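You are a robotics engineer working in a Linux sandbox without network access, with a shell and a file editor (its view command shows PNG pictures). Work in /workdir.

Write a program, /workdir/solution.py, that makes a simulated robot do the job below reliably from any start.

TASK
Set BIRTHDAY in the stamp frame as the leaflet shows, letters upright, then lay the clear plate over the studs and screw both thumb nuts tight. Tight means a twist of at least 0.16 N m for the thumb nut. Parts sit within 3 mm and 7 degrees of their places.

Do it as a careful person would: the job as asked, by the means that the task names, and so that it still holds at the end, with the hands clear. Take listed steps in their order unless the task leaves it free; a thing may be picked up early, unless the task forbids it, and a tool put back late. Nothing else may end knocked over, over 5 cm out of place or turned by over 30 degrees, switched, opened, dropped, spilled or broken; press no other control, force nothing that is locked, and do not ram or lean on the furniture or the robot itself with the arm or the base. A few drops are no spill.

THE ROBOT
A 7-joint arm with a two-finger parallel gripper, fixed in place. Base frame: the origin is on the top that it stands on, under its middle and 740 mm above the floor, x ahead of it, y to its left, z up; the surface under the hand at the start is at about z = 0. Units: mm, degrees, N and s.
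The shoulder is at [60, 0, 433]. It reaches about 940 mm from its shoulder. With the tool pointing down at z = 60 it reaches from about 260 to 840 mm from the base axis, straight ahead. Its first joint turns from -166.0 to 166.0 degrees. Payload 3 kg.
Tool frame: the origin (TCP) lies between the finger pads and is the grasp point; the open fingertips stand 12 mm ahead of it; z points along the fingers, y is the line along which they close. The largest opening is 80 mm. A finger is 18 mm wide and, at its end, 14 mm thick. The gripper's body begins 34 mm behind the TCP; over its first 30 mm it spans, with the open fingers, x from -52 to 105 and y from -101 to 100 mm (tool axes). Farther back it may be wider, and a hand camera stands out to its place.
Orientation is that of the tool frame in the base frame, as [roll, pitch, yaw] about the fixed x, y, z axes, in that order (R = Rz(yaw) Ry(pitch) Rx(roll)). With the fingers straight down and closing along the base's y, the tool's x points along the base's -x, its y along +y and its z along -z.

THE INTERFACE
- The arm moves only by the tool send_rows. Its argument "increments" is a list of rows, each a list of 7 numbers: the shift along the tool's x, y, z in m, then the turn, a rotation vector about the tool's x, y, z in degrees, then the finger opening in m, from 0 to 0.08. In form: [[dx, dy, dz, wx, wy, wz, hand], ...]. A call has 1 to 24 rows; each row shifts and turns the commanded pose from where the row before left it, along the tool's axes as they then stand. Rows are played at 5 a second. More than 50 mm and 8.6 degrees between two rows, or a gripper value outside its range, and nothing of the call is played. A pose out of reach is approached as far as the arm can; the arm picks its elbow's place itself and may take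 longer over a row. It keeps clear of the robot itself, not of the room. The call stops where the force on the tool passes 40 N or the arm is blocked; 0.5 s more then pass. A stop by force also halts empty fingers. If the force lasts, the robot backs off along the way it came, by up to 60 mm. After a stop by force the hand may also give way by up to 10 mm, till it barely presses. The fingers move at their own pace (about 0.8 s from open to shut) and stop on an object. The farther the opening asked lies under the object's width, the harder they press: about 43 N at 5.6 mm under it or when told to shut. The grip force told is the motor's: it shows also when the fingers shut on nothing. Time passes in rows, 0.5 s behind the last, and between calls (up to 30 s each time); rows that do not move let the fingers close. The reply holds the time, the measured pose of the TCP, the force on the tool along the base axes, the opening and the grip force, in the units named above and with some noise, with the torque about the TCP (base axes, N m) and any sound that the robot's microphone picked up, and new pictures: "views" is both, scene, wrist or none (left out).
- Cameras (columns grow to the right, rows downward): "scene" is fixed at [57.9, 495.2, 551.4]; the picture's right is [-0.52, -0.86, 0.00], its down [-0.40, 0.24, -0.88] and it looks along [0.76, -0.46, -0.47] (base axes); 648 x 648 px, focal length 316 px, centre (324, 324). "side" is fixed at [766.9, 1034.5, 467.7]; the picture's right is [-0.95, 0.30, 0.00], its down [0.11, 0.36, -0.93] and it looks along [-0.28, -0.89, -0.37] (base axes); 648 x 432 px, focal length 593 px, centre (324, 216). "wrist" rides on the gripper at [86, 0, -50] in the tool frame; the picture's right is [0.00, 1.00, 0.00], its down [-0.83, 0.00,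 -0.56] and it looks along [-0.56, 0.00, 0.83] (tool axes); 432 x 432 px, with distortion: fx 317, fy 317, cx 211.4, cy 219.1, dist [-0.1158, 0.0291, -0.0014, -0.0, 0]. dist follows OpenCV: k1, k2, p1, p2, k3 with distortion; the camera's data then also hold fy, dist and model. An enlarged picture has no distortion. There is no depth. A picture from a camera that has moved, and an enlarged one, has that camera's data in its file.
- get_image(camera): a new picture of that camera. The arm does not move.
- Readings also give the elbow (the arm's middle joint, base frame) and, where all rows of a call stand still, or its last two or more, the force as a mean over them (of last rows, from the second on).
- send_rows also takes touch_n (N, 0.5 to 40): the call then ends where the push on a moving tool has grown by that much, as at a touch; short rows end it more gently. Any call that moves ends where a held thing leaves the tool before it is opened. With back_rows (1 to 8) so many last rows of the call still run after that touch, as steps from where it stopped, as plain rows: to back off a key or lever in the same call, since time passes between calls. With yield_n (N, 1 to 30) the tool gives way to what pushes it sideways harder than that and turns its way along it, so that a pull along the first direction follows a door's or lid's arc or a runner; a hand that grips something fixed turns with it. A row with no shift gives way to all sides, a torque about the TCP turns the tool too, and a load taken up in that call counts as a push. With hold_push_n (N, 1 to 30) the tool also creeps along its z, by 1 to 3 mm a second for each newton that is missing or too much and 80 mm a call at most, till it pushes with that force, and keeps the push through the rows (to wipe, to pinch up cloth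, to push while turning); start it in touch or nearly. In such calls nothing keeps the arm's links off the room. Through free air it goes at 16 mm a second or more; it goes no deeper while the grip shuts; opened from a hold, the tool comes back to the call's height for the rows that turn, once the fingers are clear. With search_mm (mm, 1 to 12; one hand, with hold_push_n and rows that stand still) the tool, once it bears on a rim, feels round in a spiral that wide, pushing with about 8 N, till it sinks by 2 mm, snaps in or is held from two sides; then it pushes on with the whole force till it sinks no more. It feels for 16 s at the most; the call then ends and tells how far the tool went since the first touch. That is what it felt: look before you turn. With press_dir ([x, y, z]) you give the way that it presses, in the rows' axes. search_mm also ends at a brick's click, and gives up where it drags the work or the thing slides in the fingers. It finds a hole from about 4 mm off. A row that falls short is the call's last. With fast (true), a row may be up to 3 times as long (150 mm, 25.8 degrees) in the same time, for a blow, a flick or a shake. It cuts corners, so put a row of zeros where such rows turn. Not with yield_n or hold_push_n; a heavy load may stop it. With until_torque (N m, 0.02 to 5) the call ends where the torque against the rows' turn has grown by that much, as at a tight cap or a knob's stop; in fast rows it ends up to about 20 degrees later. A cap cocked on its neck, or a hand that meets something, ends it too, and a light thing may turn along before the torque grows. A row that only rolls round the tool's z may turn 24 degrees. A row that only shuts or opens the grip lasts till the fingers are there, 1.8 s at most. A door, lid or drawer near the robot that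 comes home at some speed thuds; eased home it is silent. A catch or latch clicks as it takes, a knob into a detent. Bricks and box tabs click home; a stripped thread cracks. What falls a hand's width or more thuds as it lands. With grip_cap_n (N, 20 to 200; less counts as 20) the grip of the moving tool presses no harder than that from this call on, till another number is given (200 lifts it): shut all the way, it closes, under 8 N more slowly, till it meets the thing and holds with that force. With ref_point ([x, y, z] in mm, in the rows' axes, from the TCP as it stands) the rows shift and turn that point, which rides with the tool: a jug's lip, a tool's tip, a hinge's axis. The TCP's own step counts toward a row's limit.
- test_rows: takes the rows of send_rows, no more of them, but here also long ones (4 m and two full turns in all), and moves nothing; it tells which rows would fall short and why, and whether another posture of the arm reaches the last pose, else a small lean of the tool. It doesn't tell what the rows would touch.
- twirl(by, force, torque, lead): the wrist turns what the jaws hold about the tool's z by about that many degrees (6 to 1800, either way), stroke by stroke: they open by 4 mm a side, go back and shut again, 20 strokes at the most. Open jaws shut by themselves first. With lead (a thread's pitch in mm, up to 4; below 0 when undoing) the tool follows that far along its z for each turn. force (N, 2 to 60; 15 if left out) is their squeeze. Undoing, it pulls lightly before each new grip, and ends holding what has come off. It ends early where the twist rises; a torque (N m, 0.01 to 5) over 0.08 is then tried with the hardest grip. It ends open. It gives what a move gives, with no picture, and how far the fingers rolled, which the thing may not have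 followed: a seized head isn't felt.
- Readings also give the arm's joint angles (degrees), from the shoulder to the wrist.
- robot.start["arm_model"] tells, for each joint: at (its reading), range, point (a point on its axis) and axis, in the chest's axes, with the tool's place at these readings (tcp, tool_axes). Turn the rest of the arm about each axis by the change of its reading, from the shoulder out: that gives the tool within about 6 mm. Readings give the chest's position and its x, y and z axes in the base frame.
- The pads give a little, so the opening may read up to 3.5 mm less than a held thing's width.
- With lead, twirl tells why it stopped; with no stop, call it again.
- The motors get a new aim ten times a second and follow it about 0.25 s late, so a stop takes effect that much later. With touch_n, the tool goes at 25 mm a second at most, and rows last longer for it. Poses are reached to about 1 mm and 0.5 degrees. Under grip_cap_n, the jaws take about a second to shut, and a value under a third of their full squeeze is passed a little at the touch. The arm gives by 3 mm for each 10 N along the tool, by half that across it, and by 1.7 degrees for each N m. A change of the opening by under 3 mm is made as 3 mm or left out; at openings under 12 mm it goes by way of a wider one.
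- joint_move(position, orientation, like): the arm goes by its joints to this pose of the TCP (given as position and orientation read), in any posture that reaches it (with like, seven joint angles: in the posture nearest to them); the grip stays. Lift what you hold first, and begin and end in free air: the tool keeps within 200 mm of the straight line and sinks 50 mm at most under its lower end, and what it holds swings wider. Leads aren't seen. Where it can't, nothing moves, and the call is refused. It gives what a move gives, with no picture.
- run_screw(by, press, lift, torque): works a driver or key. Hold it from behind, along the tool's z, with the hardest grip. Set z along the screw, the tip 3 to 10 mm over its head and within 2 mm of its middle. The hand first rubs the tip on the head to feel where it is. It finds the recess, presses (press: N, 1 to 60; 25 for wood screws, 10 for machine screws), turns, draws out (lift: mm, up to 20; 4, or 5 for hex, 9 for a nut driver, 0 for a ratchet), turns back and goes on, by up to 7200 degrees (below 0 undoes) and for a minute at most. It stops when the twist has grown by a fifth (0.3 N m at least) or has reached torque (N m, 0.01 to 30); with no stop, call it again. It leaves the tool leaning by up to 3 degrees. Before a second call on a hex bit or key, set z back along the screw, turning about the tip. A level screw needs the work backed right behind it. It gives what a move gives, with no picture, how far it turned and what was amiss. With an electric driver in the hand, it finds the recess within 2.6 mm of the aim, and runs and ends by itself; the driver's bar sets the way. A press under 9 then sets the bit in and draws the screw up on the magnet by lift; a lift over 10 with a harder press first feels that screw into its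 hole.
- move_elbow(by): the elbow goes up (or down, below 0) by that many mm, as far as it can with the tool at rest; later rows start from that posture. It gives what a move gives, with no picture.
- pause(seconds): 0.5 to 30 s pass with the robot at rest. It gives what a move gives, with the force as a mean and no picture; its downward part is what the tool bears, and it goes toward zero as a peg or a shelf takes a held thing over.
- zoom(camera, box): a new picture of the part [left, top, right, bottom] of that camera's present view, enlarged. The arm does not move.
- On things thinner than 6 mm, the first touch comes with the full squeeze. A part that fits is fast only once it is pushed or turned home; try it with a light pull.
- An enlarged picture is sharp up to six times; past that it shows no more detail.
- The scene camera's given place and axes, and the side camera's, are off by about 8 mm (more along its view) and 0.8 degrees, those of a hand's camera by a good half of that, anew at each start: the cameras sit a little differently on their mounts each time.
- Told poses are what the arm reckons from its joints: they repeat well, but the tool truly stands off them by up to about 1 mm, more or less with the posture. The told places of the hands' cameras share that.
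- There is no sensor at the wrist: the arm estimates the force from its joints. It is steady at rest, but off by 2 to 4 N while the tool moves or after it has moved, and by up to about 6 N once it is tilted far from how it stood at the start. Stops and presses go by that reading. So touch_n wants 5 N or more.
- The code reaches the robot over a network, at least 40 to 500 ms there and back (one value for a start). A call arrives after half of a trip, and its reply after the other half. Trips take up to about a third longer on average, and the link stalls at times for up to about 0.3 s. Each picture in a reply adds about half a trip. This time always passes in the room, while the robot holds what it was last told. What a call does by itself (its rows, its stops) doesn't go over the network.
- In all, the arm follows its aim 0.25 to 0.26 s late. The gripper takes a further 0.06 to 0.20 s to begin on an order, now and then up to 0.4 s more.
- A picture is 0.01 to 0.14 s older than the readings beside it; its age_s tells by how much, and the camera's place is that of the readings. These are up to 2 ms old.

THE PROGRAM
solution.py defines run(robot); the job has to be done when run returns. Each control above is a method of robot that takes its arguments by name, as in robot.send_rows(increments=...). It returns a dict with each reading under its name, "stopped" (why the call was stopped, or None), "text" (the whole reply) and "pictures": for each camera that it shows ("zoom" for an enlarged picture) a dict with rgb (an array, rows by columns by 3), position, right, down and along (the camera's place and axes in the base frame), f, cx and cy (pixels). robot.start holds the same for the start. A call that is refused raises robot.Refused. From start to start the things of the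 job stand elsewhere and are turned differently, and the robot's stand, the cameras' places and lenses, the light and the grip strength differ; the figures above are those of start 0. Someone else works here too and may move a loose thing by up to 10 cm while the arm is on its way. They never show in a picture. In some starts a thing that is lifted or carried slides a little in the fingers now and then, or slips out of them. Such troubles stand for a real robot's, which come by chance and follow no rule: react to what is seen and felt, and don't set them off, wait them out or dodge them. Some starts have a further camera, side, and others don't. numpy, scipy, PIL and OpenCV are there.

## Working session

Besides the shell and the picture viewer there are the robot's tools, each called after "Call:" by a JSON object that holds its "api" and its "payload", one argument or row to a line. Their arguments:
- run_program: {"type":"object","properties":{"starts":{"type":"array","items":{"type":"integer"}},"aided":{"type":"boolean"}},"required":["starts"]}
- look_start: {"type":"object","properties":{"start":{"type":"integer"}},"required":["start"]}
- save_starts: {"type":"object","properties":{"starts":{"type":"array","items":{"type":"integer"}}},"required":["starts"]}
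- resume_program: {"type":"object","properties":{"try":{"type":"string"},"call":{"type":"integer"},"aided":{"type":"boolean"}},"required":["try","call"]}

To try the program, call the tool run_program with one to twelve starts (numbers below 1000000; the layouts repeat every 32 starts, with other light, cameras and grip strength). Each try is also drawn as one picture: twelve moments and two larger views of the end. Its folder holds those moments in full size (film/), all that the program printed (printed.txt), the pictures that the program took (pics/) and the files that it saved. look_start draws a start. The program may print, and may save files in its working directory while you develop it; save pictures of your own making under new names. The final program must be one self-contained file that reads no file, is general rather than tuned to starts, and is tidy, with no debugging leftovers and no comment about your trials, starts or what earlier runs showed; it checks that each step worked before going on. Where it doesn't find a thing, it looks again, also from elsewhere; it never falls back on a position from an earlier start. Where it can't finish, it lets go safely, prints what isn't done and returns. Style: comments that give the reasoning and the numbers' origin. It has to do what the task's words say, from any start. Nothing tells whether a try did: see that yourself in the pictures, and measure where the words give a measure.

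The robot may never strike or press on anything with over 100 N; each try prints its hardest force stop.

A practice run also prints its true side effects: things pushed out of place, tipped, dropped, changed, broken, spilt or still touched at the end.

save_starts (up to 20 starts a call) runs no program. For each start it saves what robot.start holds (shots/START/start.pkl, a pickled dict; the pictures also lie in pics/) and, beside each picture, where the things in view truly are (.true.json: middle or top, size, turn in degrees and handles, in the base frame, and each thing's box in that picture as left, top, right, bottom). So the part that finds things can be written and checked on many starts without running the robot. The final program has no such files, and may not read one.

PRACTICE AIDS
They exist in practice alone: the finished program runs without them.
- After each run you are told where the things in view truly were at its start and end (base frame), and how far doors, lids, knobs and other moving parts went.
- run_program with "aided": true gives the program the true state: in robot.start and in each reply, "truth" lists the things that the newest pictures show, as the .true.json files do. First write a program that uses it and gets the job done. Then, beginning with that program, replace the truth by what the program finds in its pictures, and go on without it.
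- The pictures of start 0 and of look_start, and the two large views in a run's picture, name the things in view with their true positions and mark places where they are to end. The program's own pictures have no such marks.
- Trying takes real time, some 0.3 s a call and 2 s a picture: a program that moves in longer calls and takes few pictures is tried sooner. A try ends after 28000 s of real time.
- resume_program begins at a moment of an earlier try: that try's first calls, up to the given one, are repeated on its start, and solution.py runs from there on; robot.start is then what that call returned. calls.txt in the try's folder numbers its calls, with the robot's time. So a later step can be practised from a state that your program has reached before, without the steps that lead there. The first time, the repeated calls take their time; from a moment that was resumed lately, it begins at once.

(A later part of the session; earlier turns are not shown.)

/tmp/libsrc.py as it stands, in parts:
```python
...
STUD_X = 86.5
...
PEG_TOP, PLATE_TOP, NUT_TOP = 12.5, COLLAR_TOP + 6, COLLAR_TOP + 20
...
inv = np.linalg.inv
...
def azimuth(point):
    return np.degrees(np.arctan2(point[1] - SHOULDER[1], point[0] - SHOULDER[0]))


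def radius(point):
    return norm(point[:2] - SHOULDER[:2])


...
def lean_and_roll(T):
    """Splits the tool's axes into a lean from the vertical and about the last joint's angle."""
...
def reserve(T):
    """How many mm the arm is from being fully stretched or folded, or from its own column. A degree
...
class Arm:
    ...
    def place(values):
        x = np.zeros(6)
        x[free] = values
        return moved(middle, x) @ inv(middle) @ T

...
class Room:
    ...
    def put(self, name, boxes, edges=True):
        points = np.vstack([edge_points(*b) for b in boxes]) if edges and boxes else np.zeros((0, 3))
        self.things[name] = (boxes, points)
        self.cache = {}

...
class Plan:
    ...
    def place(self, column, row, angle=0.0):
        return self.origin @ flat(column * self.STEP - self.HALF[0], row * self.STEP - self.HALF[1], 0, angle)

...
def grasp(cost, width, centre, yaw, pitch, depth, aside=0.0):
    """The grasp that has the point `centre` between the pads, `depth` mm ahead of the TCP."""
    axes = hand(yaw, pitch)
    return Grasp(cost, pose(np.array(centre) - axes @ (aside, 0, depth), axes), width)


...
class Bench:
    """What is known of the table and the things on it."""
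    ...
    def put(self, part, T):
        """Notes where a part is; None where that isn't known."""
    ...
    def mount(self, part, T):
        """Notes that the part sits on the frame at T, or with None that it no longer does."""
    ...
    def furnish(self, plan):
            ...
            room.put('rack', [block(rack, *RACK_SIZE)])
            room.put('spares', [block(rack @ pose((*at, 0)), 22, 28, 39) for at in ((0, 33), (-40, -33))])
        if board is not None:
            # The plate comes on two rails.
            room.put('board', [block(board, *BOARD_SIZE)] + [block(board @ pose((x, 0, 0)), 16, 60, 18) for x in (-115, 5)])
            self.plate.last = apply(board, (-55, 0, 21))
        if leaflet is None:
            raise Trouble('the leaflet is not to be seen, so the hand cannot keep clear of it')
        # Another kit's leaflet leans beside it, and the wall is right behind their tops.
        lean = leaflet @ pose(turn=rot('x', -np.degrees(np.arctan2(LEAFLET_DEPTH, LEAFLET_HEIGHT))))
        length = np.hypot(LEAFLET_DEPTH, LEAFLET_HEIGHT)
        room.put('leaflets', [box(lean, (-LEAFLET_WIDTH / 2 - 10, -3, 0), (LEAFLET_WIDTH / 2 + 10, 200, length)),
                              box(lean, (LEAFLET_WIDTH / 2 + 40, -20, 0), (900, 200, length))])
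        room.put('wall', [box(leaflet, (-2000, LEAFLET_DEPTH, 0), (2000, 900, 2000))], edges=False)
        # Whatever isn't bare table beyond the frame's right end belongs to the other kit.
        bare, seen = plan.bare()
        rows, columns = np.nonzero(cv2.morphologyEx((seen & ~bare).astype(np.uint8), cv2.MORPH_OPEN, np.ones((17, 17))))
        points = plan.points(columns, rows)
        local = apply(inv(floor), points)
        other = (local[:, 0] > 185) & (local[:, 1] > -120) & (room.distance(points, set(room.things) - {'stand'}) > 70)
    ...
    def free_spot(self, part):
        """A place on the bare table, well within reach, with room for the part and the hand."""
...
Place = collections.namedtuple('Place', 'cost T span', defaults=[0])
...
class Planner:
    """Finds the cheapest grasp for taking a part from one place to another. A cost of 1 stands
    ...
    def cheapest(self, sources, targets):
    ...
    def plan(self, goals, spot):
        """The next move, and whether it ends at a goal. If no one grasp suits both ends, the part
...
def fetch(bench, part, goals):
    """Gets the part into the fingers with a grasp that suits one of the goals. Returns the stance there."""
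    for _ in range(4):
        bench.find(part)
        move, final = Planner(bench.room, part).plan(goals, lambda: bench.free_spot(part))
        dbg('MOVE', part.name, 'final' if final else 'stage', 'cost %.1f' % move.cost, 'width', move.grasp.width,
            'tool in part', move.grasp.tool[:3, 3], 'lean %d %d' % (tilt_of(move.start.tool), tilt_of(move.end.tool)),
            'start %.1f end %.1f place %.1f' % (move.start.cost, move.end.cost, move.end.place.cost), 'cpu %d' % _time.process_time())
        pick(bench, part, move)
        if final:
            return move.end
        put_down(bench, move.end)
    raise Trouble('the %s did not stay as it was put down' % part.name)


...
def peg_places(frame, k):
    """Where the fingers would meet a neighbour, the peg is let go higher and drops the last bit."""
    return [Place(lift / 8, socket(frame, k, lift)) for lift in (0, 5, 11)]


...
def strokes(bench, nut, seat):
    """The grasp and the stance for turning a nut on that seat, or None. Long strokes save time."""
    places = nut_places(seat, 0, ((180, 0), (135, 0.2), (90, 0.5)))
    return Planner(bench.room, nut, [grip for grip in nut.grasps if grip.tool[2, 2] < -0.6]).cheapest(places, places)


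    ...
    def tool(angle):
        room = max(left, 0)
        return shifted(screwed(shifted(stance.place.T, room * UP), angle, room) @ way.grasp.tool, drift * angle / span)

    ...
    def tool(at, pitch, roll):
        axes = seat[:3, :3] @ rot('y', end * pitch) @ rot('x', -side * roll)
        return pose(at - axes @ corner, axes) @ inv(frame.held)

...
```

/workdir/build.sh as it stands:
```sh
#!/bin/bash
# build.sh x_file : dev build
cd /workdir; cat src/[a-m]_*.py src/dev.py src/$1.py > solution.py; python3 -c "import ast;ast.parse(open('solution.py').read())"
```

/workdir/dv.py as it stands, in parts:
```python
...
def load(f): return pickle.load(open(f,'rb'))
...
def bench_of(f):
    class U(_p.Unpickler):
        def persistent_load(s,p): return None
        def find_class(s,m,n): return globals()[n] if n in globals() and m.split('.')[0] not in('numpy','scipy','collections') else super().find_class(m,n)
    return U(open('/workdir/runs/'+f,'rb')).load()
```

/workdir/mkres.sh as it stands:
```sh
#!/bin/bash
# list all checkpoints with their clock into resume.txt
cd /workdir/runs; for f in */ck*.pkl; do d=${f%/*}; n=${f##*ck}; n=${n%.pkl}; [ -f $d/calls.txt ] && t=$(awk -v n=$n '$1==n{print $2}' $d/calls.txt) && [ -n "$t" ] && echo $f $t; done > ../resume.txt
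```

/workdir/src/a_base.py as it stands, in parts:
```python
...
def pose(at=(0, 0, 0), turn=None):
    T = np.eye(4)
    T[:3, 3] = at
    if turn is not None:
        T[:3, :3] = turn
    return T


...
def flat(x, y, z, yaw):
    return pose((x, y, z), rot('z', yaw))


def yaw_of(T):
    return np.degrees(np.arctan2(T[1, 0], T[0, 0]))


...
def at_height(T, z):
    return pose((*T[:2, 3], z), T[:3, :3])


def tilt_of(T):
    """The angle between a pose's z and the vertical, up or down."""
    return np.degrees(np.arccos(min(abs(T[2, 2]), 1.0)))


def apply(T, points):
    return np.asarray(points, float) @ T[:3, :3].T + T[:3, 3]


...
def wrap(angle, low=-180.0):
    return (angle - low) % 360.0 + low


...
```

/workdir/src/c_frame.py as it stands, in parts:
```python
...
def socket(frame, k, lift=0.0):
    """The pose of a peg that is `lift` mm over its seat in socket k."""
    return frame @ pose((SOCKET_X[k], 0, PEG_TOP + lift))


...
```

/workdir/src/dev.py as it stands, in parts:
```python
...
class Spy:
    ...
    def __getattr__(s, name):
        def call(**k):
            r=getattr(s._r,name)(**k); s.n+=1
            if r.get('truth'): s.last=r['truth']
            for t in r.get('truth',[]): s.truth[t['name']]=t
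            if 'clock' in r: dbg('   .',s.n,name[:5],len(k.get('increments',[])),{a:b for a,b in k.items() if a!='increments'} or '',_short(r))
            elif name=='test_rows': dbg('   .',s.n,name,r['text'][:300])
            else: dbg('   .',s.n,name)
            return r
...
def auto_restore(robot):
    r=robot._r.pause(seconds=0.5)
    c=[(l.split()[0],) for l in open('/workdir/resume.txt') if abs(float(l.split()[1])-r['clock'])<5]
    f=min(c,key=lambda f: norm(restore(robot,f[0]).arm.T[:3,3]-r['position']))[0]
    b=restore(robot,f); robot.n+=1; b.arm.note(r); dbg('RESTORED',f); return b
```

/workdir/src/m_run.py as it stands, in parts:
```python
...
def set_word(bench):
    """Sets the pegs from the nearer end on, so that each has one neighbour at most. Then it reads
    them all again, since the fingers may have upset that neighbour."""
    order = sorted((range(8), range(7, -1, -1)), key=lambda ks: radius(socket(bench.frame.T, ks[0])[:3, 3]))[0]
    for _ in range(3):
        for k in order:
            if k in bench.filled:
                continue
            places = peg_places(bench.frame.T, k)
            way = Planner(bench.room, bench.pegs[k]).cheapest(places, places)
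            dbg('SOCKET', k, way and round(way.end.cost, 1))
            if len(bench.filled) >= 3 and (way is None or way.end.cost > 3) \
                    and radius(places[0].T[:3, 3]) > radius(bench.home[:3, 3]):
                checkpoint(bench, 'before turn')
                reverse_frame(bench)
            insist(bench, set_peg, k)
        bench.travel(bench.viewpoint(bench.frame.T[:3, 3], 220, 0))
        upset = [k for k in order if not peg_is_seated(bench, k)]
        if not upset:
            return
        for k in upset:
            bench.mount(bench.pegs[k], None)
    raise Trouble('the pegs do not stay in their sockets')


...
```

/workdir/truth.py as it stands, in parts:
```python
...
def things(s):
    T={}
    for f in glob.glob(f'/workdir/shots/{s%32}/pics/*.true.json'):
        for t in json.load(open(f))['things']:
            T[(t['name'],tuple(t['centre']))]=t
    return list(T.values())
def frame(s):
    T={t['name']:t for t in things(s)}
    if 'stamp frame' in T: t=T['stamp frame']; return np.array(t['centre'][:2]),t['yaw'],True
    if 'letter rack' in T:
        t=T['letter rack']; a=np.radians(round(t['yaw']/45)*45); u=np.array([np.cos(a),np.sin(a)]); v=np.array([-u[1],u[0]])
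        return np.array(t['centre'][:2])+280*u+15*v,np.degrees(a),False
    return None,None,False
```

```bash
cd /workdir && cat truth.py && cat > /tmp/t10.py <<'E'
from dv import *
import glob,sys
old=bench_of('025_start16/ck75.pkl')
def synth(s):
    F=truth.frame(s)
    F=F if np.shape(F)==(4,4) else flat(F[0],F[1],28.5,F[-1])
    F=at_height(F,28.5)
    b=Bench(None,F); M=F@inv(old.home)
    for n,(bx,p) in old.room.things.items():
        if n in('holder','rack','spares','board','leaflets','wall','other kit'): b.room.put(n,[(M@T,h) for T,h in bx],len(p)>0)
    b.bare=apply(M,old.bare); b.put(b.frame,F); return b
for s in (6,13,17,18,29,10):
    b=synth(s); t=_time.time()
    order=sorted((range(8),range(7,-1,-1)),key=lambda ks: radius(socket(b.frame.T,ks[0])[:3,3]))[0]
    c=[]
    for k in order:
        pl=peg_places(b.frame.T,k); w=Planner(b.room,b.pegs[k]).cheapest(pl,pl); c.append(w and float(round(w.end.cost,1))); b.mount(b.pegs[k],socket(b.frame.T,k))
    print(s,'r %d'%radius(b.home[:3,3]),'angle %d'%wrap(2*(yaw_of(b.home)-azimuth(b.home[:3,3]))),c,'t %.1f'%(_time.time()-t))
    b.mount(b.plate,b.home@pose((0,0,PLATE_TOP)))
    xs=sorted((-STUD_X,STUD_X),key=lambda x: radius(apply(b.home,(x,0,0))))
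    print('  strokes',[strokes(b,b.nuts[0],b.home@pose((x,0,NUT_TOP))) is not None for x in xs])
    for nut,x,seat in zip(b.nuts,xs,(b.home@flat(0,0,0,180),b.home)):
        b.mount(nut,b.frame.T@pose((x,0,NUT_TOP)))
        for leg in range(3):
            t=_time.time()
            m,final=Planner(b.room,b.frame).plan([Place(0,seat)],lambda: b.free_spot(b.frame))
            print('  ',final,len(b.frame.grasps),'cost %.1f'%m.cost,m.grasp.tool[:3,3],'lean %d %d'%(tilt_of(m.start.tool),tilt_of(m.end.tool)),'res %d %d'%(reserve(m.start.tool),reserve(m.end.tool)),'roll %d %d'%(lean_and_roll(m.start.tool)[1],lean_and_roll(m.end.tool)[1]),apply(inv(b.home),m.end.place.T[:3,3]),'t %.1f'%(_time.time()-t))
            b.put(b.frame,m.end.place.T)
            if final: break
E
python3 /tmp/t10.py
```

```text
import json,pickle,glob,numpy as np
def things(s):
    T={}
    for f in glob.glob(f'/workdir/shots/{s%32}/pics/*.true.json'):
        for t in json.load(open(f))['things']:
            T[(t['name'],tuple(t['centre']))]=t
    return list(T.values())
def frame(s):
    T={t['name']:t for t in things(s)}
    if 'stamp frame' in T: t=T['stamp frame']; return np.array(t['centre'][:2]),t['yaw'],True
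    if 'letter rack' in T:
        t=T['letter rack']; a=np.radians(round(t['yaw']/45)*45); u=np.array([np.cos(a),np.sin(a)]); v=np.array([-u[1],u[0]])
        return np.array(t['centre'][:2])+280*u+15*v,np.degrees(a),False
    return None,None,FalseTraceback (most recent call last):
    result = a.shape
             ^^^^^^^
AttributeError: 'tuple' object has no attribute 'shape'

During handling of the above exception, another exception occurred:

Traceback (most recent call last):
  File "/tmp/t10.py", line 13, in <module>
    b=synth(s); t=_time.time()
  File "/tmp/t10.py", line 6, in synth
    F=F if np.shape(F)==(4,4) else flat(F[0],F[1],28.5,F[-1])
           ~~~~~~~~^^^
ValueError: setting an array element with a sequence. The requested array has an inhomogeneous shape after 1 dimensions. The detected shape was (3,) + inhomogeneous part.
```

```bash
cd /workdir && sed -i 's/    F=F if np.shape.*/    F=flat(*F[0],28.5,F[1])/' /tmp/t10.py && python3 /tmp/t10.py
```

```text
Traceback (most recent call last):
  File "/tmp/t10.py", line 13, in <module>
    b=synth(s); t=_time.time()
                  ^^^^^
NameError: name '_time' is not defined
```

```bash
cd /workdir && sed -i 's/^import glob,sys/import glob,sys,time as _time/' /tmp/t10.py && python3 /tmp/t10.py
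```

```text
6 r 790 angle -14 [0.0, 0.0, 0.4, 0.5, 1.0, 1.2, 1.4, 2.1] t 3.6
  strokes [True, False]
   False 127 cost 1.3 [-2.08  0.    8.08] lean 10 10 res 13 208 roll -172 -180 [-218. -220.   -8.] t 1.1
   True 127 cost 1.3 [2.08 0.   8.08] lean 10 10 res 149 13 roll 0 -172 [ 0. -0.  0.] t 0.7
   False 118 cost 1.3 [2.08 0.   8.08] lean 10 10 res 13 149 roll -172 0 [-218. -220.   -8.] t 1.2
   True 118 cost 1.3 [-2.08  0.    8.08] lean 10 10 res 208 13 roll -180 -172 [ 0. -0.  0.] t 0.8
13 r 785 angle 0 [0.0, 0.0, 0.1, 0.5, 0.8, 1.1, 1.4, 2.0] t 3.5
  strokes [True, False]
   False 127 cost 1.2 [-2.08  0.    8.08] lean 10 10 res 19 208 roll -180 -180 [-250. -220.   -8.] t 1.3
   True 127 cost 1.2 [2.08 0.   8.08] lean 10 10 res 149 19 roll 0 -180 [-0.  0.  0.] t 0.7
   False 118 cost 1.2 [2.08 0.   8.08] lean 10 10 res 19 149 roll -180 0 [-250. -220.   -8.] t 1.4
   True 118 cost 1.2 [-2.08  0.    8.08] lean 10 10 res 208 19 roll -180 -180 [-0.  0.  0.] t 0.8
17 r 783 angle -22 [0.0, 0.0, 0.0, 0.5, 0.7, 1.1, 1.4, 1.9] t 3.5
  strokes [True, False]
   False 127 cost 1.2 [-2.08  0.    8.08] lean 10 10 res 20 218 roll -168 -180 [-202. -204.   -8.] t 1.3
   True 127 cost 1.2 [2.08 0.   8.08] lean 10 10 res 160 20 roll 0 -168 [0. 0. 0.] t 0.7
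   False 118 cost 1.2 [2.08 0.   8.08] lean 10 10 res 20 160 roll -168 0 [-202. -204.   -8.] t 1.3
   True 118 cost 1.2 [-2.08  0.    8.08] lean 10 10 res 218 20 roll -180 -168 [0. 0. 0.] t 0.8
18 r 836 angle -6 [0.5, 0.8, 1.1, 1.4, 2.0, 3.0, None, None] t 2.7
  strokes [True, False]
   False 127 cost 2.8 [-33.11   0.     8.62] lean 14 14 res 12 245 roll -176 -180 [-282. -220.   -8.] t 1.0
   True 127 cost 2.6 [24.1   0.    9.05] lean 19 19 res 94 13 roll 0 -176 [ 0. -0.  0.] t 0.7
   False 118 cost 2.8 [33.11  0.    8.62] lean 14 14 res 12 103 roll -176 0 [-282. -220.   -8.] t 1.1
   True 118 cost 2.8 [-33.11   0.     8.62] lean 14 14 res 245 12 roll -180 -176 [ 0. -0.  0.] t 0.7
29 r 785 angle 0 [0.0, 0.0, 0.1, 0.5, 0.8, 1.1, 1.4, 2.0] t 3.2
  strokes [True, False]
   False 127 cost 1.2 [-2.08  0.    8.08] lean 10 10 res 19 208 roll -180 -180 [-250. -220.   -8.] t 1.2
   True 127 cost 1.2 [2.08 0.   8.08] lean 10 10 res 149 19 roll 0 -180 [-0.  0.  0.] t 0.7
   False 118 cost 1.2 [2.08 0.   8.08] lean 10 10 res 19 149 roll -180 0 [-250. -220.   -8.] t 1.3
   True 118 cost 1.2 [-2.08  0.    8.08] lean 10 10 res 208 19 roll -180 -180 [-0.  0.  0.] t 0.7
10 r 736 angle -7 [0.0, 0.0, 0.0, 0.0, 0.0, 0.2, 0.5, 0.9] t 1.9
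  strokes [True, True]
   True 127 cost 1.1 [0.  0.  6.7] lean 0 0 res 36 36 roll 3 -176 [-0. -0.  0.] t 0.8
   True 118 cost 1.1 [0.  0.  6.7] lean 0 0 res 36 36 roll -176 3 [-0. -0.  0.] t 0.8
```

```bash
cd /workdir && sed -i 's/way.end.cost > 3)/way.end.cost > 2.5)/' src/m_run.py && python3 - <<'E'
p='/workdir/src/dev.py'; s=open(p).read()
s=s.replace("            if r.get('truth'): s.last=r['truth']\n","""            if r.get('truth'):
                s.last=r['truth']
                open('truth.txt','a').write('%d %s\\n'%(s.n,'; '.join(' '.join(str(v) for k,v in t.items() if k in('name','centre','yaw','tilt')) for t in s.last)))
""")
open(p,'w').write(s)
E
python3 -c "
import json;print(json.load(open('/workdir/shots/19/pics/000_scene.true.json'))['things'][:3])"; ./build.sh x_all && python3 -m pyflakes solution.py | head
```

```text
[{'name': 'teal letter peg', 'centre': [454.0, -83.0, 17.0], 'size': [16.0, 22.0, 33.0], 'yaw': 56.0, 'tilt': 0, 'foot_top_z': [0.0, 33.0], 'box': [385, 327, 395, 341]}, {'name': 'red letter peg', 'centre': [442.0, -10.0, 17.0], 'size': [16.0, 22.0, 33.0], 'yaw': -121.0, 'tilt': 0, 'foot_top_z': [0.0, 33.0], 'box': [364, 312, 374, 324]}, {'name': 'pink letter peg', 'centre': [415.0, 226.0, 17.0], 'size': [16.0, 22.0, 33.0], 'yaw': -33.0, 'tilt': 0, 'foot_top_z': [0.0, 33.0], 'box': [315, 269, 321, 282]}]
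python3.13: No module named pyflakes
```

```bash
cd /workdir && cat > chk.py <<'E'
import ast,builtins,symtable,sys
src=open('/workdir/solution.py').read()
top=symtable.symtable(src,'s','exec')
defined={s.get_name() for s in top.get_symbols() if s.is_assigned() or s.is_imported() or s.is_namespace()}
used=set()
def walk(t):
    for s in t.get_symbols():
        if s.is_referenced() and (s.is_global() or t is top): used.add(s.get_name())
        if t is not top and t.get_type()=='function' and s.is_local() and s.is_assigned() and not s.is_referenced() and not s.get_name().startswith('_') and not any(s.get_name() in [x.get_name() for x in c.get_symbols()] for c in t.get_children()): print('unused local',t.get_name(),s.get_name())
    for c in t.get_children(): walk(c)
walk(top)
print('undefined',sorted(used-defined-set(dir(builtins)))); print('unused',sorted(defined-used))
attrs={n.attr for n in ast.walk(ast.parse(src)) if isinstance(n,ast.Attribute)}
print('unused methods',[f.name for c in ast.parse(src).body if isinstance(c,ast.ClassDef) for f in c.body if isinstance(f,ast.FunctionDef) and f.name not in attrs and f.name[0]!='_'])
E
python3 chk.py
```

```text
unused local sweep done
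unused local play limits
unused local misses mount
unused local lying_peg seen
unused local lying_peg axes
unused local nut_edges aside
unused local best_slide row
unused local free_spot yaw
unused local stages outward
unused local _short keys
undefined []
unused ['SOCKET_SIZE', 'auto_restore', 'in_reach']
unused methods []
```

Call:
{"api": "run_program", "payload": {
  "starts": [6,13,17,18,29,0,19,21,11,23,12,4],
  "aided": true
}}

```text
start 6: the program ran to its end; ended at 1220 s after 749 calls; force stops 0; side effects: none; picture: runs/033_start6/film.png
truly, at the start (base frame, mm): teal letter peg middle [164.0, 436.0, 17.0], turned -144.0 degrees; red letter peg middle [538.0, 389.0, 17.0], turned 52.0 degrees; pink letter peg middle [399.0, 311.0, 17.0], turned -148.0 degrees; green letter peg middle [205.0, 376.0, 17.0], turned 6.0 degrees; purple letter peg middle [556.0, 487.0, 17.0], turned -87.0 degrees; yellow letter peg middle [234.0, 315.0, 17.0], turned 86.0 degrees; orange letter peg middle [519.0, 436.0, 17.0], turned -60.0 degrees; blue letter peg middle [463.0, 316.0, 17.0], turned -14.0 degrees; clear clamp plate middle [327.0, 582.0, 21.0], turned 45.0 degrees; thumb nut middle [460.0, 631.0, 7.0], turned -167.0 degrees; thumb nut middle [287.0, 612.0, 7.0], turned 110.0 degrees; brown letter peg middle [354.0, 364.0, 23.0], turned 45.0 degrees; letter rack middle [359.0, 415.0, 9.0], turned 45.0 degrees; grey letter peg middle [336.0, 439.0, 23.0], turned 45.0 degrees; stamp frame middle [546.0, 624.0, 34.0], turned 45.0 degrees; clamp board middle [366.0, 620.0, 9.0], turned 45.0 degrees
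truly, at the end (base frame, mm): teal letter peg middle [540.0, 617.0, 25.0], turned -135.0 degrees; red letter peg middle [588.0, 666.0, 25.0], turned -135.0 degrees; pink letter peg middle [504.0, 581.0, 25.0], turned -135.0 degrees; green letter peg middle [552.0, 629.0, 25.0], turned -135.0 degrees; purple letter peg middle [516.0, 593.0, 25.0], turned -135.0 degrees; yellow letter peg middle [564.0, 641.0, 25.0], turned -135.0 degrees; orange letter peg middle [576.0, 654.0, 25.0], turned -135.0 degrees; blue letter peg middle [528.0, 605.0, 25.0], turned -135.0 degrees; clear clamp plate middle [546.0, 623.0, 44.0], turned -135.0 degrees; thumb nut middle [607.0, 685.0, 54.0], turned -104.0 degrees; thumb nut middle [287.0, 612.0, 7.0], turned 110.0 degrees; stamp frame middle [546.0, 624.0, 34.0], turned -135.0 degrees; clamp board middle [366.0, 620.0, 9.0], turned 45.0 degrees; grey letter peg middle [336.0, 439.0, 23.0], turned 45.0 degrees; letter rack middle [359.0, 415.0, 9.0], turned 45.0 degrees; birthday stamp leaflet middle [230.0, 744.0, 133.0], turned 44.0 degrees
The first nut is tight: the pads slipped on it at about 0.24 N m.
Not done: tighten both nuts. The reason: the frame does not sit in its holder.

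start 13: the program ran to its end; ended at 1492 s after 797 calls; force stops 0; side effects: none; picture: runs/033_start13/film.png
truly, at the start (base frame, mm): teal letter peg middle [221.0, 411.0, 17.0], turned -124.0 degrees; red letter peg middle [487.0, 214.0, 17.0], turned -23.0 degrees; pink letter peg middle [542.0, 570.0, 17.0], turned -75.0 degrees; green letter peg middle [251.0, 326.0, 17.0], turned 1.0 degrees; purple letter peg middle [520.0, 95.0, 17.0], turned -151.0 degrees; yellow letter peg middle [607.0, 278.0, 17.0], turned 154.0 degrees; orange letter peg middle [478.0, 494.0, 17.0], turned -55.0 degrees; blue letter peg middle [661.0, 295.0, 17.0], turned 7.0 degrees; clear clamp plate middle [413.0, 546.0, 21.0], turned 44.0 degrees; thumb nut middle [516.0, 533.0, 7.0], turned 111.0 degrees; thumb nut middle [642.0, 397.0, 7.0], turned 68.0 degrees; brown letter peg middle [425.0, 293.0, 23.0], turned 45.0 degrees; letter rack middle [430.0, 345.0, 9.0], turned 45.0 degrees; grey letter peg middle [406.0, 368.0, 23.0], turned 45.0 degrees
truly, at the end (base frame, mm): teal letter peg middle [610.0, 547.0, 25.0], turned -135.0 degrees; red letter peg middle [658.0, 595.0, 25.0], turned -135.0 degrees; pink letter peg middle [574.0, 511.0, 25.0], turned -135.0 degrees; green letter peg middle [622.0, 559.0, 25.0], turned -135.0 degrees; purple letter peg middle [586.0, 523.0, 25.0], turned -135.0 degrees; yellow letter peg middle [634.0, 571.0, 25.0], turned -135.0 degrees; orange letter peg middle [646.0, 583.0, 25.0], turned -135.0 degrees; blue letter peg middle [599.0, 535.0, 25.0], turned -135.0 degrees; clear clamp plate middle [617.0, 554.0, 44.0], turned 45.0 degrees; thumb nut middle [678.0, 614.0, 54.0], turned 177.0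 degrees; thumb nut middle [642.0, 397.0, 7.0], turned 68.0 degrees; stamp frame middle [617.0, 553.0, 34.0], turned -135.0 degrees; clamp board middle [453.0, 584.0, 9.0], turned 44.0 degrees; birthday stamp leaflet middle [373.0, 741.0, 133.0], turned 49.0 degrees; grey letter peg middle [406.0, 368.0, 23.0], turned 45.0 degrees; letter rack middle [430.0, 345.0, 9.0], turned 45.0 degrees
The first nut is tight: the pads slipped on it at about 0.26 N m.
Not done: tighten both nuts. The reason: the frame does not sit in its holder.

start 17: the program ran to its end; ended at 1631 s after 828 calls; force stops 0; side effects: none; picture: runs/033_start17/film.png
truly, at the start (base frame, mm): teal letter peg middle [694.0, 209.0, 17.0], turned -113.0 degrees; red letter peg middle [481.0, 34.0, 17.0], turned -147.0 degrees; pink letter peg middle [628.0, 5.0, 17.0], turned 116.0 degrees; green letter peg middle [413.0, 206.0, 17.0], turned -152.0 degrees; purple letter peg middle [392.0, 133.0, 17.0], turned -72.0 degrees; yellow letter peg middle [727.0, -27.0, 17.0], turned -71.0 degrees; orange letter peg middle [697.0, 50.0, 17.0], turned 161.0 degrees; blue letter peg middle [533.0, -16.0, 17.0], turned 25.0 degrees; clear clamp plate middle [707.0, 305.0, 21.0], turned -5.0 degrees; thumb nut middle [444.0, 299.0, 7.0], turned 73.0 degrees; thumb nut middle [761.0, 88.0, 7.0], turned 8.0 degrees; brown letter peg middle [508.0, 107.0, 23.0], turned 0.0 degrees; grey letter peg middle [548.0, 173.0, 23.0], turned 0.0 degrees; letter rack middle [548.0, 140.0, 9.0], turned 0.0 degrees; stamp frame middle [828.0, 155.0, 34.0], turned 0.0 degrees
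truly, at the end (base frame, mm): teal letter peg middle [819.0, 155.0, 25.0], turned 180.0 degrees; red letter peg middle [887.0, 155.0, 25.0], turned 180.0 degrees; pink letter peg middle [768.0, 155.0, 25.0], turned 180.0 degrees; green letter peg middle [836.0, 155.0, 25.0], turned 180.0 degrees; purple letter peg middle [785.0, 155.0, 25.0], turned -180.0 degrees; yellow letter peg middle [853.0, 155.0, 25.0], turned -180.0 degrees; orange letter peg middle [870.0, 155.0, 25.0], turned -180.0 degrees; blue letter peg middle [802.0, 155.0, 25.0], turned -180.0 degrees; clear clamp plate middle [827.0, 155.0, 44.0], turned 180.0 degrees; thumb nut middle [444.0, 299.0, 7.0], turned 73.0 degrees; thumb nut middle [914.0, 155.0, 54.0], turned 104.0 degrees; stamp frame middle [828.0, 155.0, 34.0], turned 180.0 degrees; clamp board middle [761.0, 300.0, 9.0], turned -5.0 degrees; grey letter peg middle [548.0, 173.0, 23.0], turned 0.0 degrees; letter rack middle [548.0, 140.0, 9.0], turned 0.0 degrees; birthday stamp leaflet middle [715.0, 469.0, 133.0], turned -1.0 degrees
The first nut is tight: the pads slipped on it at about 0.29 N m.
Not done: tighten both nuts. The reason: the frame does not sit in its holder.

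start 18: the program ran to its end; ended at 1061 s after 564 calls; force stops 0; side effects: none; picture: runs/033_start18/film.png
truly, at the start (base frame, mm): teal letter peg middle [596.0, 507.0, 17.0], turned 152.0 degrees; red letter peg middle [624.0, 420.0, 17.0], turned -124.0 degrees; pink letter peg middle [310.0, 433.0, 17.0], turned -82.0 degrees; green letter peg middle [572.0, 286.0, 17.0], turned 8.0 degrees; purple letter peg middle [346.0, 307.0, 17.0], turned -97.0 degrees; yellow letter peg middle [432.0, 695.0, 17.0], turned -57.0 degrees; orange letter peg middle [549.0, 405.0, 17.0], turned -172.0 degrees; blue letter peg middle [502.0, 305.0, 17.0], turned 121.0 degrees; clear clamp plate middle [406.0, 567.0, 21.0], turned 46.0 degrees; thumb nut middle [361.0, 618.0, 7.0], turned 135.0 degrees; thumb nut middle [489.0, 585.0, 10.0], turned 13.0 degrees; brown letter peg middle [425.0, 364.0, 23.0], turned 45.0 degrees; letter rack middle [429.0, 416.0, 9.0], turned 45.0 degrees; grey letter peg middle [406.0, 439.0, 23.0], turned 45.0 degrees
truly, at the end (base frame, mm): teal letter peg middle [611.0, 618.0, 25.0], turned -135.0 degrees; red letter peg middle [659.0, 666.0, 25.0], turned -135.0 degrees; pink letter peg middle [310.0, 433.0, 17.0], turned -82.0 degrees; green letter peg middle [623.0, 630.0, 25.0], turned -135.0 degrees; purple letter peg middle [346.0, 307.0, 17.0], turned -97.0 degrees; yellow letter peg middle [635.0, 642.0, 25.0], turned -135.0 degrees; orange letter peg middle [647.0, 654.0, 25.0], turned -135.0 degrees; blue letter peg middle [502.0, 305.0, 17.0], turned 121.0 degrees; clear clamp plate middle [406.0, 567.0, 21.0], turned 46.0 degrees; thumb nut middle [361.0, 618.0, 7.0], turned 135.0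 degrees; thumb nut middle [489.0, 585.0, 10.0], turned 13.0 degrees; stamp frame middle [617.0, 624.0, 34.0], turned -135.0 degrees; clamp board middle [444.0, 606.0, 9.0], turned 46.0 degrees; grey letter peg middle [406.0, 439.0, 23.0], turned 45.0 degrees; letter rack middle [429.0, 416.0, 9.0], turned 45.0 degrees; birthday stamp leaflet middle [317.0, 769.0, 133.0], turned 45.0 degrees
Not done: set the word, lay the plate, tighten both nuts. The reason: the frame does not sit in its holder.

start 29: the program ran to its end; ended at 1228 s after 759 calls; force stops 0; side effects: none; picture: runs/033_start29/film.png
truly, at the start (base frame, mm): teal letter peg middle [210.0, 361.0, 17.0], turned -63.0 degrees; red letter peg middle [194.0, 422.0, 17.0], turned 47.0 degrees; pink letter peg middle [592.0, 204.0, 17.0], turned -168.0 degrees; green letter peg middle [540.0, 196.0, 17.0], turned 52.0 degrees; purple letter peg middle [614.0, 259.0, 17.0], turned 83.0 degrees; yellow letter peg middle [668.0, 481.0, 17.0], turned -82.0 degrees; orange letter peg middle [573.0, 339.0, 17.0], turned 57.0 degrees; blue letter peg middle [293.0, 368.0, 17.0], turned -127.0 degrees; clear clamp plate middle [417.0, 513.0, 21.0], turned 42.0 degrees; thumb nut middle [575.0, 643.0, 16.0], turned 146.0 degrees; thumb nut middle [681.0, 288.0, 7.0], turned -140.0 degrees; grey letter peg middle [406.0, 368.0, 23.0], turned 45.0 degrees; brown letter peg middle [425.0, 293.0, 23.0], turned 45.0 degrees; letter rack middle [430.0, 345.0, 9.0], turned 45.0 degrees; clamp board middle [458.0, 549.0, 9.0], turned 42.0 degrees; birthday stamp leaflet middle [372.0, 730.0, 133.0], turned 39.0 degrees
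truly, at the end (base frame, mm): teal letter peg middle [610.0, 547.0, 25.0], turned -135.0 degrees; red letter peg middle [658.0, 595.0, 25.0], turned -135.0 degrees; pink letter peg middle [574.0, 511.0, 25.0], turned -135.0 degrees; green letter peg middle [622.0, 559.0, 25.0], turned -135.0 degrees; purple letter peg middle [586.0, 523.0, 25.0], turned -135.0 degrees; yellow letter peg middle [634.0, 571.0, 25.0], turned -135.0 degrees; orange letter peg middle [646.0, 583.0, 25.0], turned -135.0 degrees; blue letter peg middle [598.0, 535.0, 25.0], turned -135.0 degrees; clear clamp plate middle [617.0, 552.0, 44.0], turned -135.0 degrees; thumb nut middle [575.0, 643.0, 16.0], turned 146.0 degrees; thumb nut middle [678.0, 614.0, 54.0], turned 55.0 degrees; stamp frame middle [617.0, 553.0, 34.0], turned -135.0 degrees; clamp board middle [458.0, 549.0, 9.0], turned 42.0 degrees; birthday stamp leaflet middle [372.0, 730.0, 133.0], turned 39.0 degrees; grey letter peg middle [406.0, 368.0, 23.0], turned 45.0 degrees; letter rack middle [430.0, 345.0, 9.0], turned 45.0 degrees
The first nut is tight: the pads slipped on it at about 0.25 N m.
Not done: tighten both nuts. The reason: the frame does not sit in its holder.

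start 0: the program ran to its end; ended at 1050 s after 660 calls; force stops 0; side effects: none; picture: runs/033_start0/film.png
truly, at the start (base frame, mm): teal letter peg middle [847.0, 283.0, 17.0], turned 136.0 degrees; red letter peg middle [853.0, 228.0, 17.0], turned -176.0 degrees; pink letter peg middle [674.0, 459.0, 17.0], turned 179.0 degrees; green letter peg middle [790.0, 189.0, 17.0], turned -31.0 degrees; purple letter peg middle [727.0, 193.0, 17.0], turned 21.0 degrees; yellow letter peg middle [475.0, 306.0, 17.0], turned -20.0 degrees; orange letter peg middle [495.0, 351.0, 17.0], turned -50.0 degrees; blue letter peg middle [530.0, 421.0, 17.0], turned -137.0 degrees; clear clamp plate middle [606.0, 88.0, 21.0], turned -133.0 degrees; thumb nut middle [488.0, -91.0, 16.0], turned -128.0 degrees; thumb nut middle [657.0, 27.0, 7.0], turned 111.0 degrees; birthday stamp leaflet middle [772.0, -41.0, 133.0], turned -135.0 degrees; green brush head middle [320.0, -225.0, 34.0], turned 45.0 degrees; clamp board middle [568.0, 48.0, 9.0], turned -133.0 degrees; stamp frame middle [444.0, 83.0, 34.0], turned -135.0 degrees; red brush head middle [286.0, -258.0, 34.0], turned 45.0 degrees
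truly, at the end (base frame, mm): teal letter peg middle [438.0, 77.0, 25.0], turned -135.0 degrees; red letter peg middle [487.0, 125.0, 25.0], turned -135.0 degrees; pink letter peg middle [402.0, 42.0, 25.0], turned -135.0 degrees; green letter peg middle [450.0, 89.0, 25.0], turned -135.0 degrees; purple letter peg middle [414.0, 54.0, 25.0], turned -135.0 degrees; yellow letter peg middle [463.0, 101.0, 25.0], turned -136.0 degrees; orange letter peg middle [475.0, 113.0, 25.0], turned -135.0 degrees; blue letter peg middle [426.0, 65.0, 25.0], turned -135.0 degrees; clear clamp plate middle [445.0, 82.0, 44.0], turned -135.0 degrees; thumb nut middle [383.0, 23.0, 54.0], turned 151.0 degrees; thumb nut middle [505.0, 144.0, 54.0], turned 155.0 degrees; stamp frame middle [444.0, 83.0, 34.0], turned -135.0 degrees; clamp board middle [568.0, 48.0, 9.0], turned -133.0 degrees; grey letter peg middle [654.0, 268.0, 23.0], turned -135.0 degrees; letter rack middle [631.0, 292.0, 9.0], turned -135.0 degrees; brown letter peg middle [636.0, 343.0, 23.0], turned -135.0 degrees
The first nut is tight: the pads slipped on it at about 0.25 N m.
The second nut is tight: the pads slipped on it at about 0.26 N m.
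BIRTHDAY is set, the plate is on and both nuts are tight.

start 19: the program ran to its end; ended at 394 s after 222 calls; force stops 0; side effects: none; picture: runs/033_start19/film.png
truly, at the start (base frame, mm): teal letter peg middle [454.0, -83.0, 17.0], turned 56.0 degrees; red letter peg middle [442.0, -10.0, 17.0], turned -121.0 degrees; pink letter peg middle [415.0, 226.0, 17.0], turned -33.0 degrees; green letter peg middle [458.0, -128.0, 17.0], turned 33.0 degrees; purple letter peg middle [625.0, 80.0, 8.0], turned -2.0 degrees; yellow letter peg middle [643.0, 25.0, 17.0], turned 50.0 degrees; orange letter peg middle [367.0, 209.0, 17.0], turned -103.0 degrees; blue letter peg middle [500.0, -73.0, 17.0], turned 49.0 degrees; clear clamp plate middle [580.0, 242.0, 21.0], turned -2.0 degrees; thumb nut middle [567.0, -87.0, 7.0], turned -173.0 degrees; thumb nut middle [722.0, 175.0, 7.0], turned -31.0 degrees; brown letter peg middle [457.0, 57.0, 23.0], turned 0.0 degrees; letter rack middle [497.0, 90.0, 9.0], turned 0.0 degrees; grey letter peg middle [497.0, 123.0, 23.0], turned 0.0 degrees
truly, at the end (base frame, mm): teal letter peg middle [786.0, 106.0, 25.0], turned 0.0 degrees; red letter peg middle [718.0, 105.0, 25.0], turned 0.0 degrees; pink letter peg middle [415.0, 226.0, 17.0], turned -33.0 degrees; green letter peg middle [768.0, 105.0, 25.0], turned 0.0 degrees; purple letter peg middle [625.0, 80.0, 8.0], turned -2.0 degrees; yellow letter peg middle [751.0, 105.0, 25.0], turned 0.0 degrees; orange letter peg middle [735.0, 105.0, 25.0], turned 0.0 degrees; blue letter peg middle [802.0, 106.0, 25.0], turned 0.0 degrees; clear clamp plate middle [580.0, 242.0, 21.0], turned -2.0 degrees; thumb nut middle [567.0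, -87.0, 7.0], turned -173.0 degrees; thumb nut middle [722.0, 175.0, 7.0], turned -31.0 degrees; grey letter peg middle [497.0, 123.0, 23.0], turned 0.0 degrees; letter rack middle [497.0, 90.0, 9.0], turned 0.0 degrees; brown letter peg middle [457.0, 57.0, 23.0], turned 0.0 degrees; stamp frame middle [777.0, 106.0, 34.0], turned 0.0 degrees; clamp board middle [635.0, 240.0, 9.0], turned -2.0 degrees
Not done: set the word, lay the plate, tighten both nuts. The reason: the peg A cannot be gripped where it is.

start 21: the program ran to its end; ended at 421 s after 282 calls; force stops 0; side effects: none; picture: runs/033_start21/film.png
truly, at the start (base frame, mm): teal letter peg middle [682.0, 303.0, 17.0], turned -11.0 degrees; red letter peg middle [560.0, 210.0, 10.0], turned 17.0 degrees; pink letter peg middle [587.0, 565.0, 17.0], turned -166.0 degrees; green letter peg middle [507.0, 506.0, 17.0], turned 176.0 degrees; purple letter peg middle [543.0, 413.0, 17.0], turned 65.0 degrees; yellow letter peg middle [759.0, 435.0, 17.0], turned -57.0 degrees; orange letter peg middle [363.0, 294.0, 17.0], turned -3.0 degrees; blue letter peg middle [470.0, 309.0, 17.0], turned 176.0 degrees; clear clamp plate middle [682.0, 195.0, 21.0], turned -134.0 degrees; thumb nut middle [776.0, 337.0, 7.0], turned 51.0 degrees; thumb nut middle [428.0, -66.0, 7.0], turned 102.0 degrees; green brush head middle [320.0, -154.0, 34.0], turned 45.0 degrees; red brush head middle [286.0, -187.0, 34.0], turned 45.0 degrees; water brush leaflet middle [354.0, -379.0, 133.0], turned -135.0 degrees; blue brush head middle [253.0, -221.0, 34.0], turned 45.0 degrees; brush stand middle [203.0, -87.0, 20.0], turned -135.0 degrees
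truly, at the end (base frame, mm): teal letter peg middle [437.0, 147.0, 25.0], turned -135.0 degrees; red letter peg middle [560.0, 210.0, 10.0], turned 17.0 degrees; pink letter peg middle [401.0, 111.0, 25.0], turned -135.0 degrees; green letter peg middle [449.0, 160.0, 25.0], turned -134.0 degrees; purple letter peg middle [413.0, 124.0, 25.0], turned -136.0 degrees; yellow letter peg middle [461.0, 172.0, 25.0], turned -134.0 degrees; orange letter peg middle [473.0, 184.0, 25.0], turned -134.0 degrees; blue letter peg middle [425.0, 136.0, 25.0], turned -135.0 degrees; clear clamp plate middle [682.0, 195.0, 21.0], turned -134.0 degrees; thumb nut middle [776.0, 337.0, 7.0], turned 51.0 degrees; thumb nut middle [428.0, -66.0, 7.0], turned 102.0 degrees; clamp board middle [644.0, 156.0, 9.0], turned -134.0 degrees; grey letter peg middle [654.0, 339.0, 23.0], turned -135.0 degrees; stamp frame middle [443.0, 154.0, 34.0], turned -135.0 degrees; letter rack middle [631.0, 362.0, 9.0], turned -135.0 degrees; brown letter peg middle [636.0, 414.0, 23.0], turned -135.0 degrees
Not done: set the word, lay the plate, tighten both nuts. The reason: the peg B cannot be gripped where it is.

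start 11: the program ran to its end; ended at 1072 s after 698 calls; force stops 0; side effects: none; picture: runs/033_start11/film.png
truly, at the start (base frame, mm): teal letter peg middle [250.0, 108.0, 17.0], turned 122.0 degrees; red letter peg middle [252.0, 16.0, 17.0], turned -116.0 degrees; pink letter peg middle [443.0, -14.0, 17.0], turned 0.0 degrees; green letter peg middle [660.0, -55.0, 17.0], turned -110.0 degrees; purple letter peg middle [346.0, -4.0, 17.0], turned 40.0 degrees; yellow letter peg middle [584.0, -71.0, 17.0], turned 63.0 degrees; orange letter peg middle [281.0, 180.0, 17.0], turned 73.0 degrees; blue letter peg middle [529.0, 19.0, 17.0], turned -28.0 degrees; clear clamp plate middle [493.0, 230.0, 21.0], turned 0.0 degrees; thumb nut middle [381.0, 280.0, 10.0], turned 64.0 degrees; thumb nut middle [716.0, 167.0, 7.0], turned -129.0 degrees; grey letter peg middle [398.0, 123.0, 23.0], turned 0.0 degrees; birthday stamp leaflet middle [560.0, 416.0, 133.0], turned -3.0 degrees; clamp board middle [548.0, 230.0, 9.0], turned 0.0 degrees; letter rack middle [398.0, 90.0, 9.0], turned 0.0 degrees; brown letter peg middle [358.0, 57.0, 23.0], turned 0.0 degrees
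truly, at the end (base frame, mm): teal letter peg middle [686.0, 105.0, 25.0], turned 0.0 degrees; red letter peg middle [618.0, 105.0, 25.0], turned 0.0 degrees; pink letter peg middle [737.0, 105.0, 25.0], turned 0.0 degrees; green letter peg middle [669.0, 105.0, 25.0], turned 0.0 degrees; purple letter peg middle [720.0, 105.0, 25.0], turned 0.0 degrees; yellow letter peg middle [652.0, 105.0, 25.0], turned 0.0 degrees; orange letter peg middle [635.0, 105.0, 25.0], turned 0.0 degrees; blue letter peg middle [703.0, 105.0, 25.0], turned 0.0 degrees; clear clamp plate middle [679.0, 105.0, 44.0], turned 0.0 degrees; thumb nut middle [764.0, 105.0, 54.0], turned -77.0 degrees; thumb nut middle [592.0, 105.0, 54.0], turned 134.0 degrees; stamp frame middle [678.0, 105.0, 34.0], turned 0.0 degrees; brush stand middle [1018.0, 105.0, 20.0], turned 0.0 degrees; clamp board middle [548.0, 230.0, 9.0], turned 0.0 degrees; birthday stamp leaflet middle [560.0, 416.0, 133.0], turned -3.0 degrees; grey letter peg middle [398.0, 123.0, 23.0], turned 0.0 degrees
The first nut is tight: the pads slipped on it at about 0.28 N m.
The second nut is tight: the pads slipped on it at about 0.28 N m.
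BIRTHDAY is set, the plate is on and both nuts are tight.

start 23: the program ran to its end; ended at 756 s after 483 calls; force stops 0; side effects: none; picture: runs/033_start23/film.png
truly, at the start (base frame, mm): teal letter peg middle [609.0, -133.0, 17.0], turned 79.0 degrees; red letter peg middle [476.0, -96.0, 17.0], turned -176.0 degrees; pink letter peg middle [837.0, 47.0, 17.0], turned -111.0 degrees; green letter peg middle [826.0, -37.0, 17.0], turned 83.0 degrees; purple letter peg middle [336.0, 207.0, 17.0], turned 57.0 degrees; yellow letter peg middle [436.0, 267.0, 17.0], turned -16.0 degrees; orange letter peg middle [401.0, 258.0, 17.0], turned 171.0 degrees; blue letter peg middle [631.0, 157.0, 17.0], turned -45.0 degrees; clear clamp plate middle [593.0, 230.0, 21.0], turned 0.0 degrees; thumb nut middle [712.0, -19.0, 7.0], turned -87.0 degrees; thumb nut middle [780.0, 275.0, 11.0], turned 120.0 degrees; birthday stamp leaflet middle [709.0, 400.0, 133.0], turned 1.0 degrees; grey letter peg middle [498.0, 123.0, 23.0], turned 0.0 degrees; clamp board middle [648.0, 230.0, 9.0], turned 0.0 degrees; letter rack middle [498.0, 90.0, 9.0], turned 0.0 degrees; brown letter peg middle [458.0, 57.0, 23.0], turned 0.0 degrees
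truly, at the end (base frame, mm): teal letter peg middle [786.0, 105.0, 25.0], turned -1.0 degrees; red letter peg middle [718.0, 105.0, 25.0], turned 0.0 degrees; pink letter peg middle [837.0, 104.0, 25.0], turned 0.0 degrees; green letter peg middle [769.0, 105.0, 25.0], turned 0.0 degrees; purple letter peg middle [820.0, 104.0, 25.0], turned 0.0 degrees; yellow letter peg middle [752.0, 105.0, 25.0], turned 0.0 degrees; orange letter peg middle [735.0, 105.0, 25.0], turned -1.0 degrees; blue letter peg middle [803.0, 104.0, 25.0], turned 0.0 degrees; clear clamp plate middle [777.0, 104.0, 44.0], turned -1.0 degrees; thumb nut middle [692.0, 105.0, 54.0], turned -112.0 degrees; thumb nut middle [780.0, 275.0, 11.0], turned 120.0 degrees; stamp frame middle [778.0, 105.0, 34.0], turned 0.0 degrees; clamp board middle [648.0, 230.0, 9.0], turned 0.0 degrees; grey letter peg middle [498.0, 123.0, 23.0], turned 0.0 degrees; letter rack middle [498.0, 90.0, 9.0], turned 0.0 degrees; brown letter peg middle [458.0, 57.0, 23.0], turned 0.0 degrees
The first nut is tight: the pads slipped on it at about 0.28 N m.
Not done: tighten both nuts. The reason: the second nut cannot be gripped where it is.

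start 12: the program ran to its end; ended at 1310 s after 817 calls; force stops 0; side effects: none; picture: runs/033_start12/film.png
truly, at the start (base frame, mm): teal letter peg middle [382.0, -387.0, 17.0], turned -108.0 degrees; red letter peg middle [427.0, -354.0, 17.0], turned -161.0 degrees; pink letter peg middle [257.0, -241.0, 17.0], turned -109.0 degrees; green letter peg middle [60.0, -664.0, 17.0], turned 113.0 degrees; purple letter peg middle [216.0, -306.0, 17.0], turned -145.0 degrees; yellow letter peg middle [262.0, -341.0, 17.0], turned 129.0 degrees; orange letter peg middle [107.0, -190.0, 17.0], turned 24.0 degrees; blue letter peg middle [71.0, -435.0, 17.0], turned 80.0 degrees; clear clamp plate middle [61.0, -540.0, 21.0], turned 135.0 degrees; thumb nut middle [-44.0, -399.0, 16.0], turned -4.0 degrees; thumb nut middle [19.0, -407.0, 7.0], turned -146.0 degrees; birthday stamp leaflet middle [-162.0, -536.0, 133.0], turned 134.0 degrees; stamp frame middle [12.0, -302.0, 34.0], turned 135.0 degrees; clamp board middle [22.0, -501.0, 9.0], turned 135.0 degrees; green brush head middle [-295.0, -178.0, 34.0], turned -45.0 degrees; red brush head middle [-329.0, -145.0, 34.0], turned -45.0 degrees
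truly, at the end (base frame, mm): teal letter peg middle [7.0, -297.0, 25.0], turned 135.0 degrees; red letter peg middle [54.0, -345.0, 25.0], turned 136.0 degrees; pink letter peg middle [-29.0, -260.0, 25.0], turned 135.0 degrees; green letter peg middle [19.0, -309.0, 25.0], turned 135.0 degrees; purple letter peg middle [-17.0, -272.0, 25.0], turned 135.0 degrees; yellow letter peg middle [30.0, -321.0, 25.0], turned 135.0 degrees; orange letter peg middle [42.0, -333.0, 25.0], turned 135.0 degrees; blue letter peg middle [-5.0, -284.0, 25.0], turned 134.0 degrees; clear clamp plate middle [12.0, -302.0, 44.0], turned 134.0 degrees; thumb nut middle [73.0, -364.0, 54.0], turned -112.0 degrees; thumb nut middle [-48.0, -242.0, 54.0], turned -108.0 degrees; stamp frame middle [13.0, -303.0, 34.0], turned 135.0 degrees; clamp board middle [22.0, -501.0, 9.0], turned 135.0 degrees; grey letter peg middle [198.0, -513.0, 23.0], turned 135.0 degrees; letter rack middle [221.0, -490.0, 9.0], turned 135.0 degrees; brown letter peg middle [273.0, -495.0, 23.0], turned 135.0 degrees
The first nut is tight: the pads slipped on it at about 0.26 N m.
The second nut is tight: the pads slipped on it at about 0.26 N m.
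BIRTHDAY is set, the plate is on and both nuts are tight.

start 4: the program ran to its end; ended at 1018 s after 618 calls; force stops 0; side effects: none; picture: runs/033_start4/film.png
truly, at the start (base frame, mm): teal letter peg middle [459.0, 142.0, 17.0], turned 123.0 degrees; red letter peg middle [321.0, 422.0, 17.0], turned 58.0 degrees; pink letter peg middle [408.0, 244.0, 17.0], turned -176.0 degrees; green letter peg middle [306.0, 101.0, 17.0], turned -9.0 degrees; purple letter peg middle [425.0, 207.0, 17.0], turned -54.0 degrees; yellow letter peg middle [490.0, 369.0, 17.0], turned -159.0 degrees; orange letter peg middle [344.0, 142.0, 17.0], turned 156.0 degrees; blue letter peg middle [133.0, 264.0, 17.0], turned -43.0 degrees; clear clamp plate middle [257.0, 478.0, 21.0], turned 44.0 degrees; thumb nut middle [415.0, 625.0, 16.0], turned 147.0 degrees; thumb nut middle [382.0, 652.0, 16.0], turned -150.0 degrees; clamp board middle [296.0, 517.0, 9.0], turned 44.0 degrees; grey letter peg middle [265.0, 297.0, 23.0], turned 45.0 degrees; birthday stamp leaflet middle [187.0, 648.0, 133.0], turned 45.0 degrees; letter rack middle [288.0, 274.0, 9.0], turned 45.0 degrees; stamp frame middle [475.0, 483.0, 34.0], turned 45.0 degrees
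truly, at the end (base frame, mm): teal letter peg middle [481.0, 489.0, 25.0], turned 45.0 degrees; red letter peg middle [433.0, 441.0, 25.0], turned 45.0 degrees; pink letter peg middle [517.0, 525.0, 25.0], turned 44.0 degrees; green letter peg middle [469.0, 477.0, 25.0], turned 45.0 degrees; purple letter peg middle [505.0, 513.0, 25.0], turned 45.0 degrees; yellow letter peg middle [457.0, 465.0, 25.0], turned 45.0 degrees; orange letter peg middle [445.0, 453.0, 25.0], turned 45.0 degrees; blue letter peg middle [493.0, 501.0, 25.0], turned 45.0 degrees; clear clamp plate middle [474.0, 483.0, 44.0], turned 45.0 degrees; thumb nut middle [414.0, 422.0, 54.0], turned 92.0 degrees; thumb nut middle [536.0, 543.0, 54.0], turned 116.0 degrees; stamp frame middle [475.0, 483.0, 34.0], turned 45.0 degrees; green brush head middle [599.0, 791.0, 34.0], turned -135.0 degrees; clamp board middle [296.0, 517.0, 9.0], turned 44.0 degrees; brush stand middle [716.0, 723.0, 20.0], turned 45.0 degrees; red brush head middle [633.0, 824.0, 34.0], turned -135.0 degrees
The first nut is tight: the pads slipped on it at about 0.29 N m.
The second nut is tight: the pads slipped on it at about 0.30 N m.
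BIRTHDAY is set, the plate is on and both nuts are tight.
```

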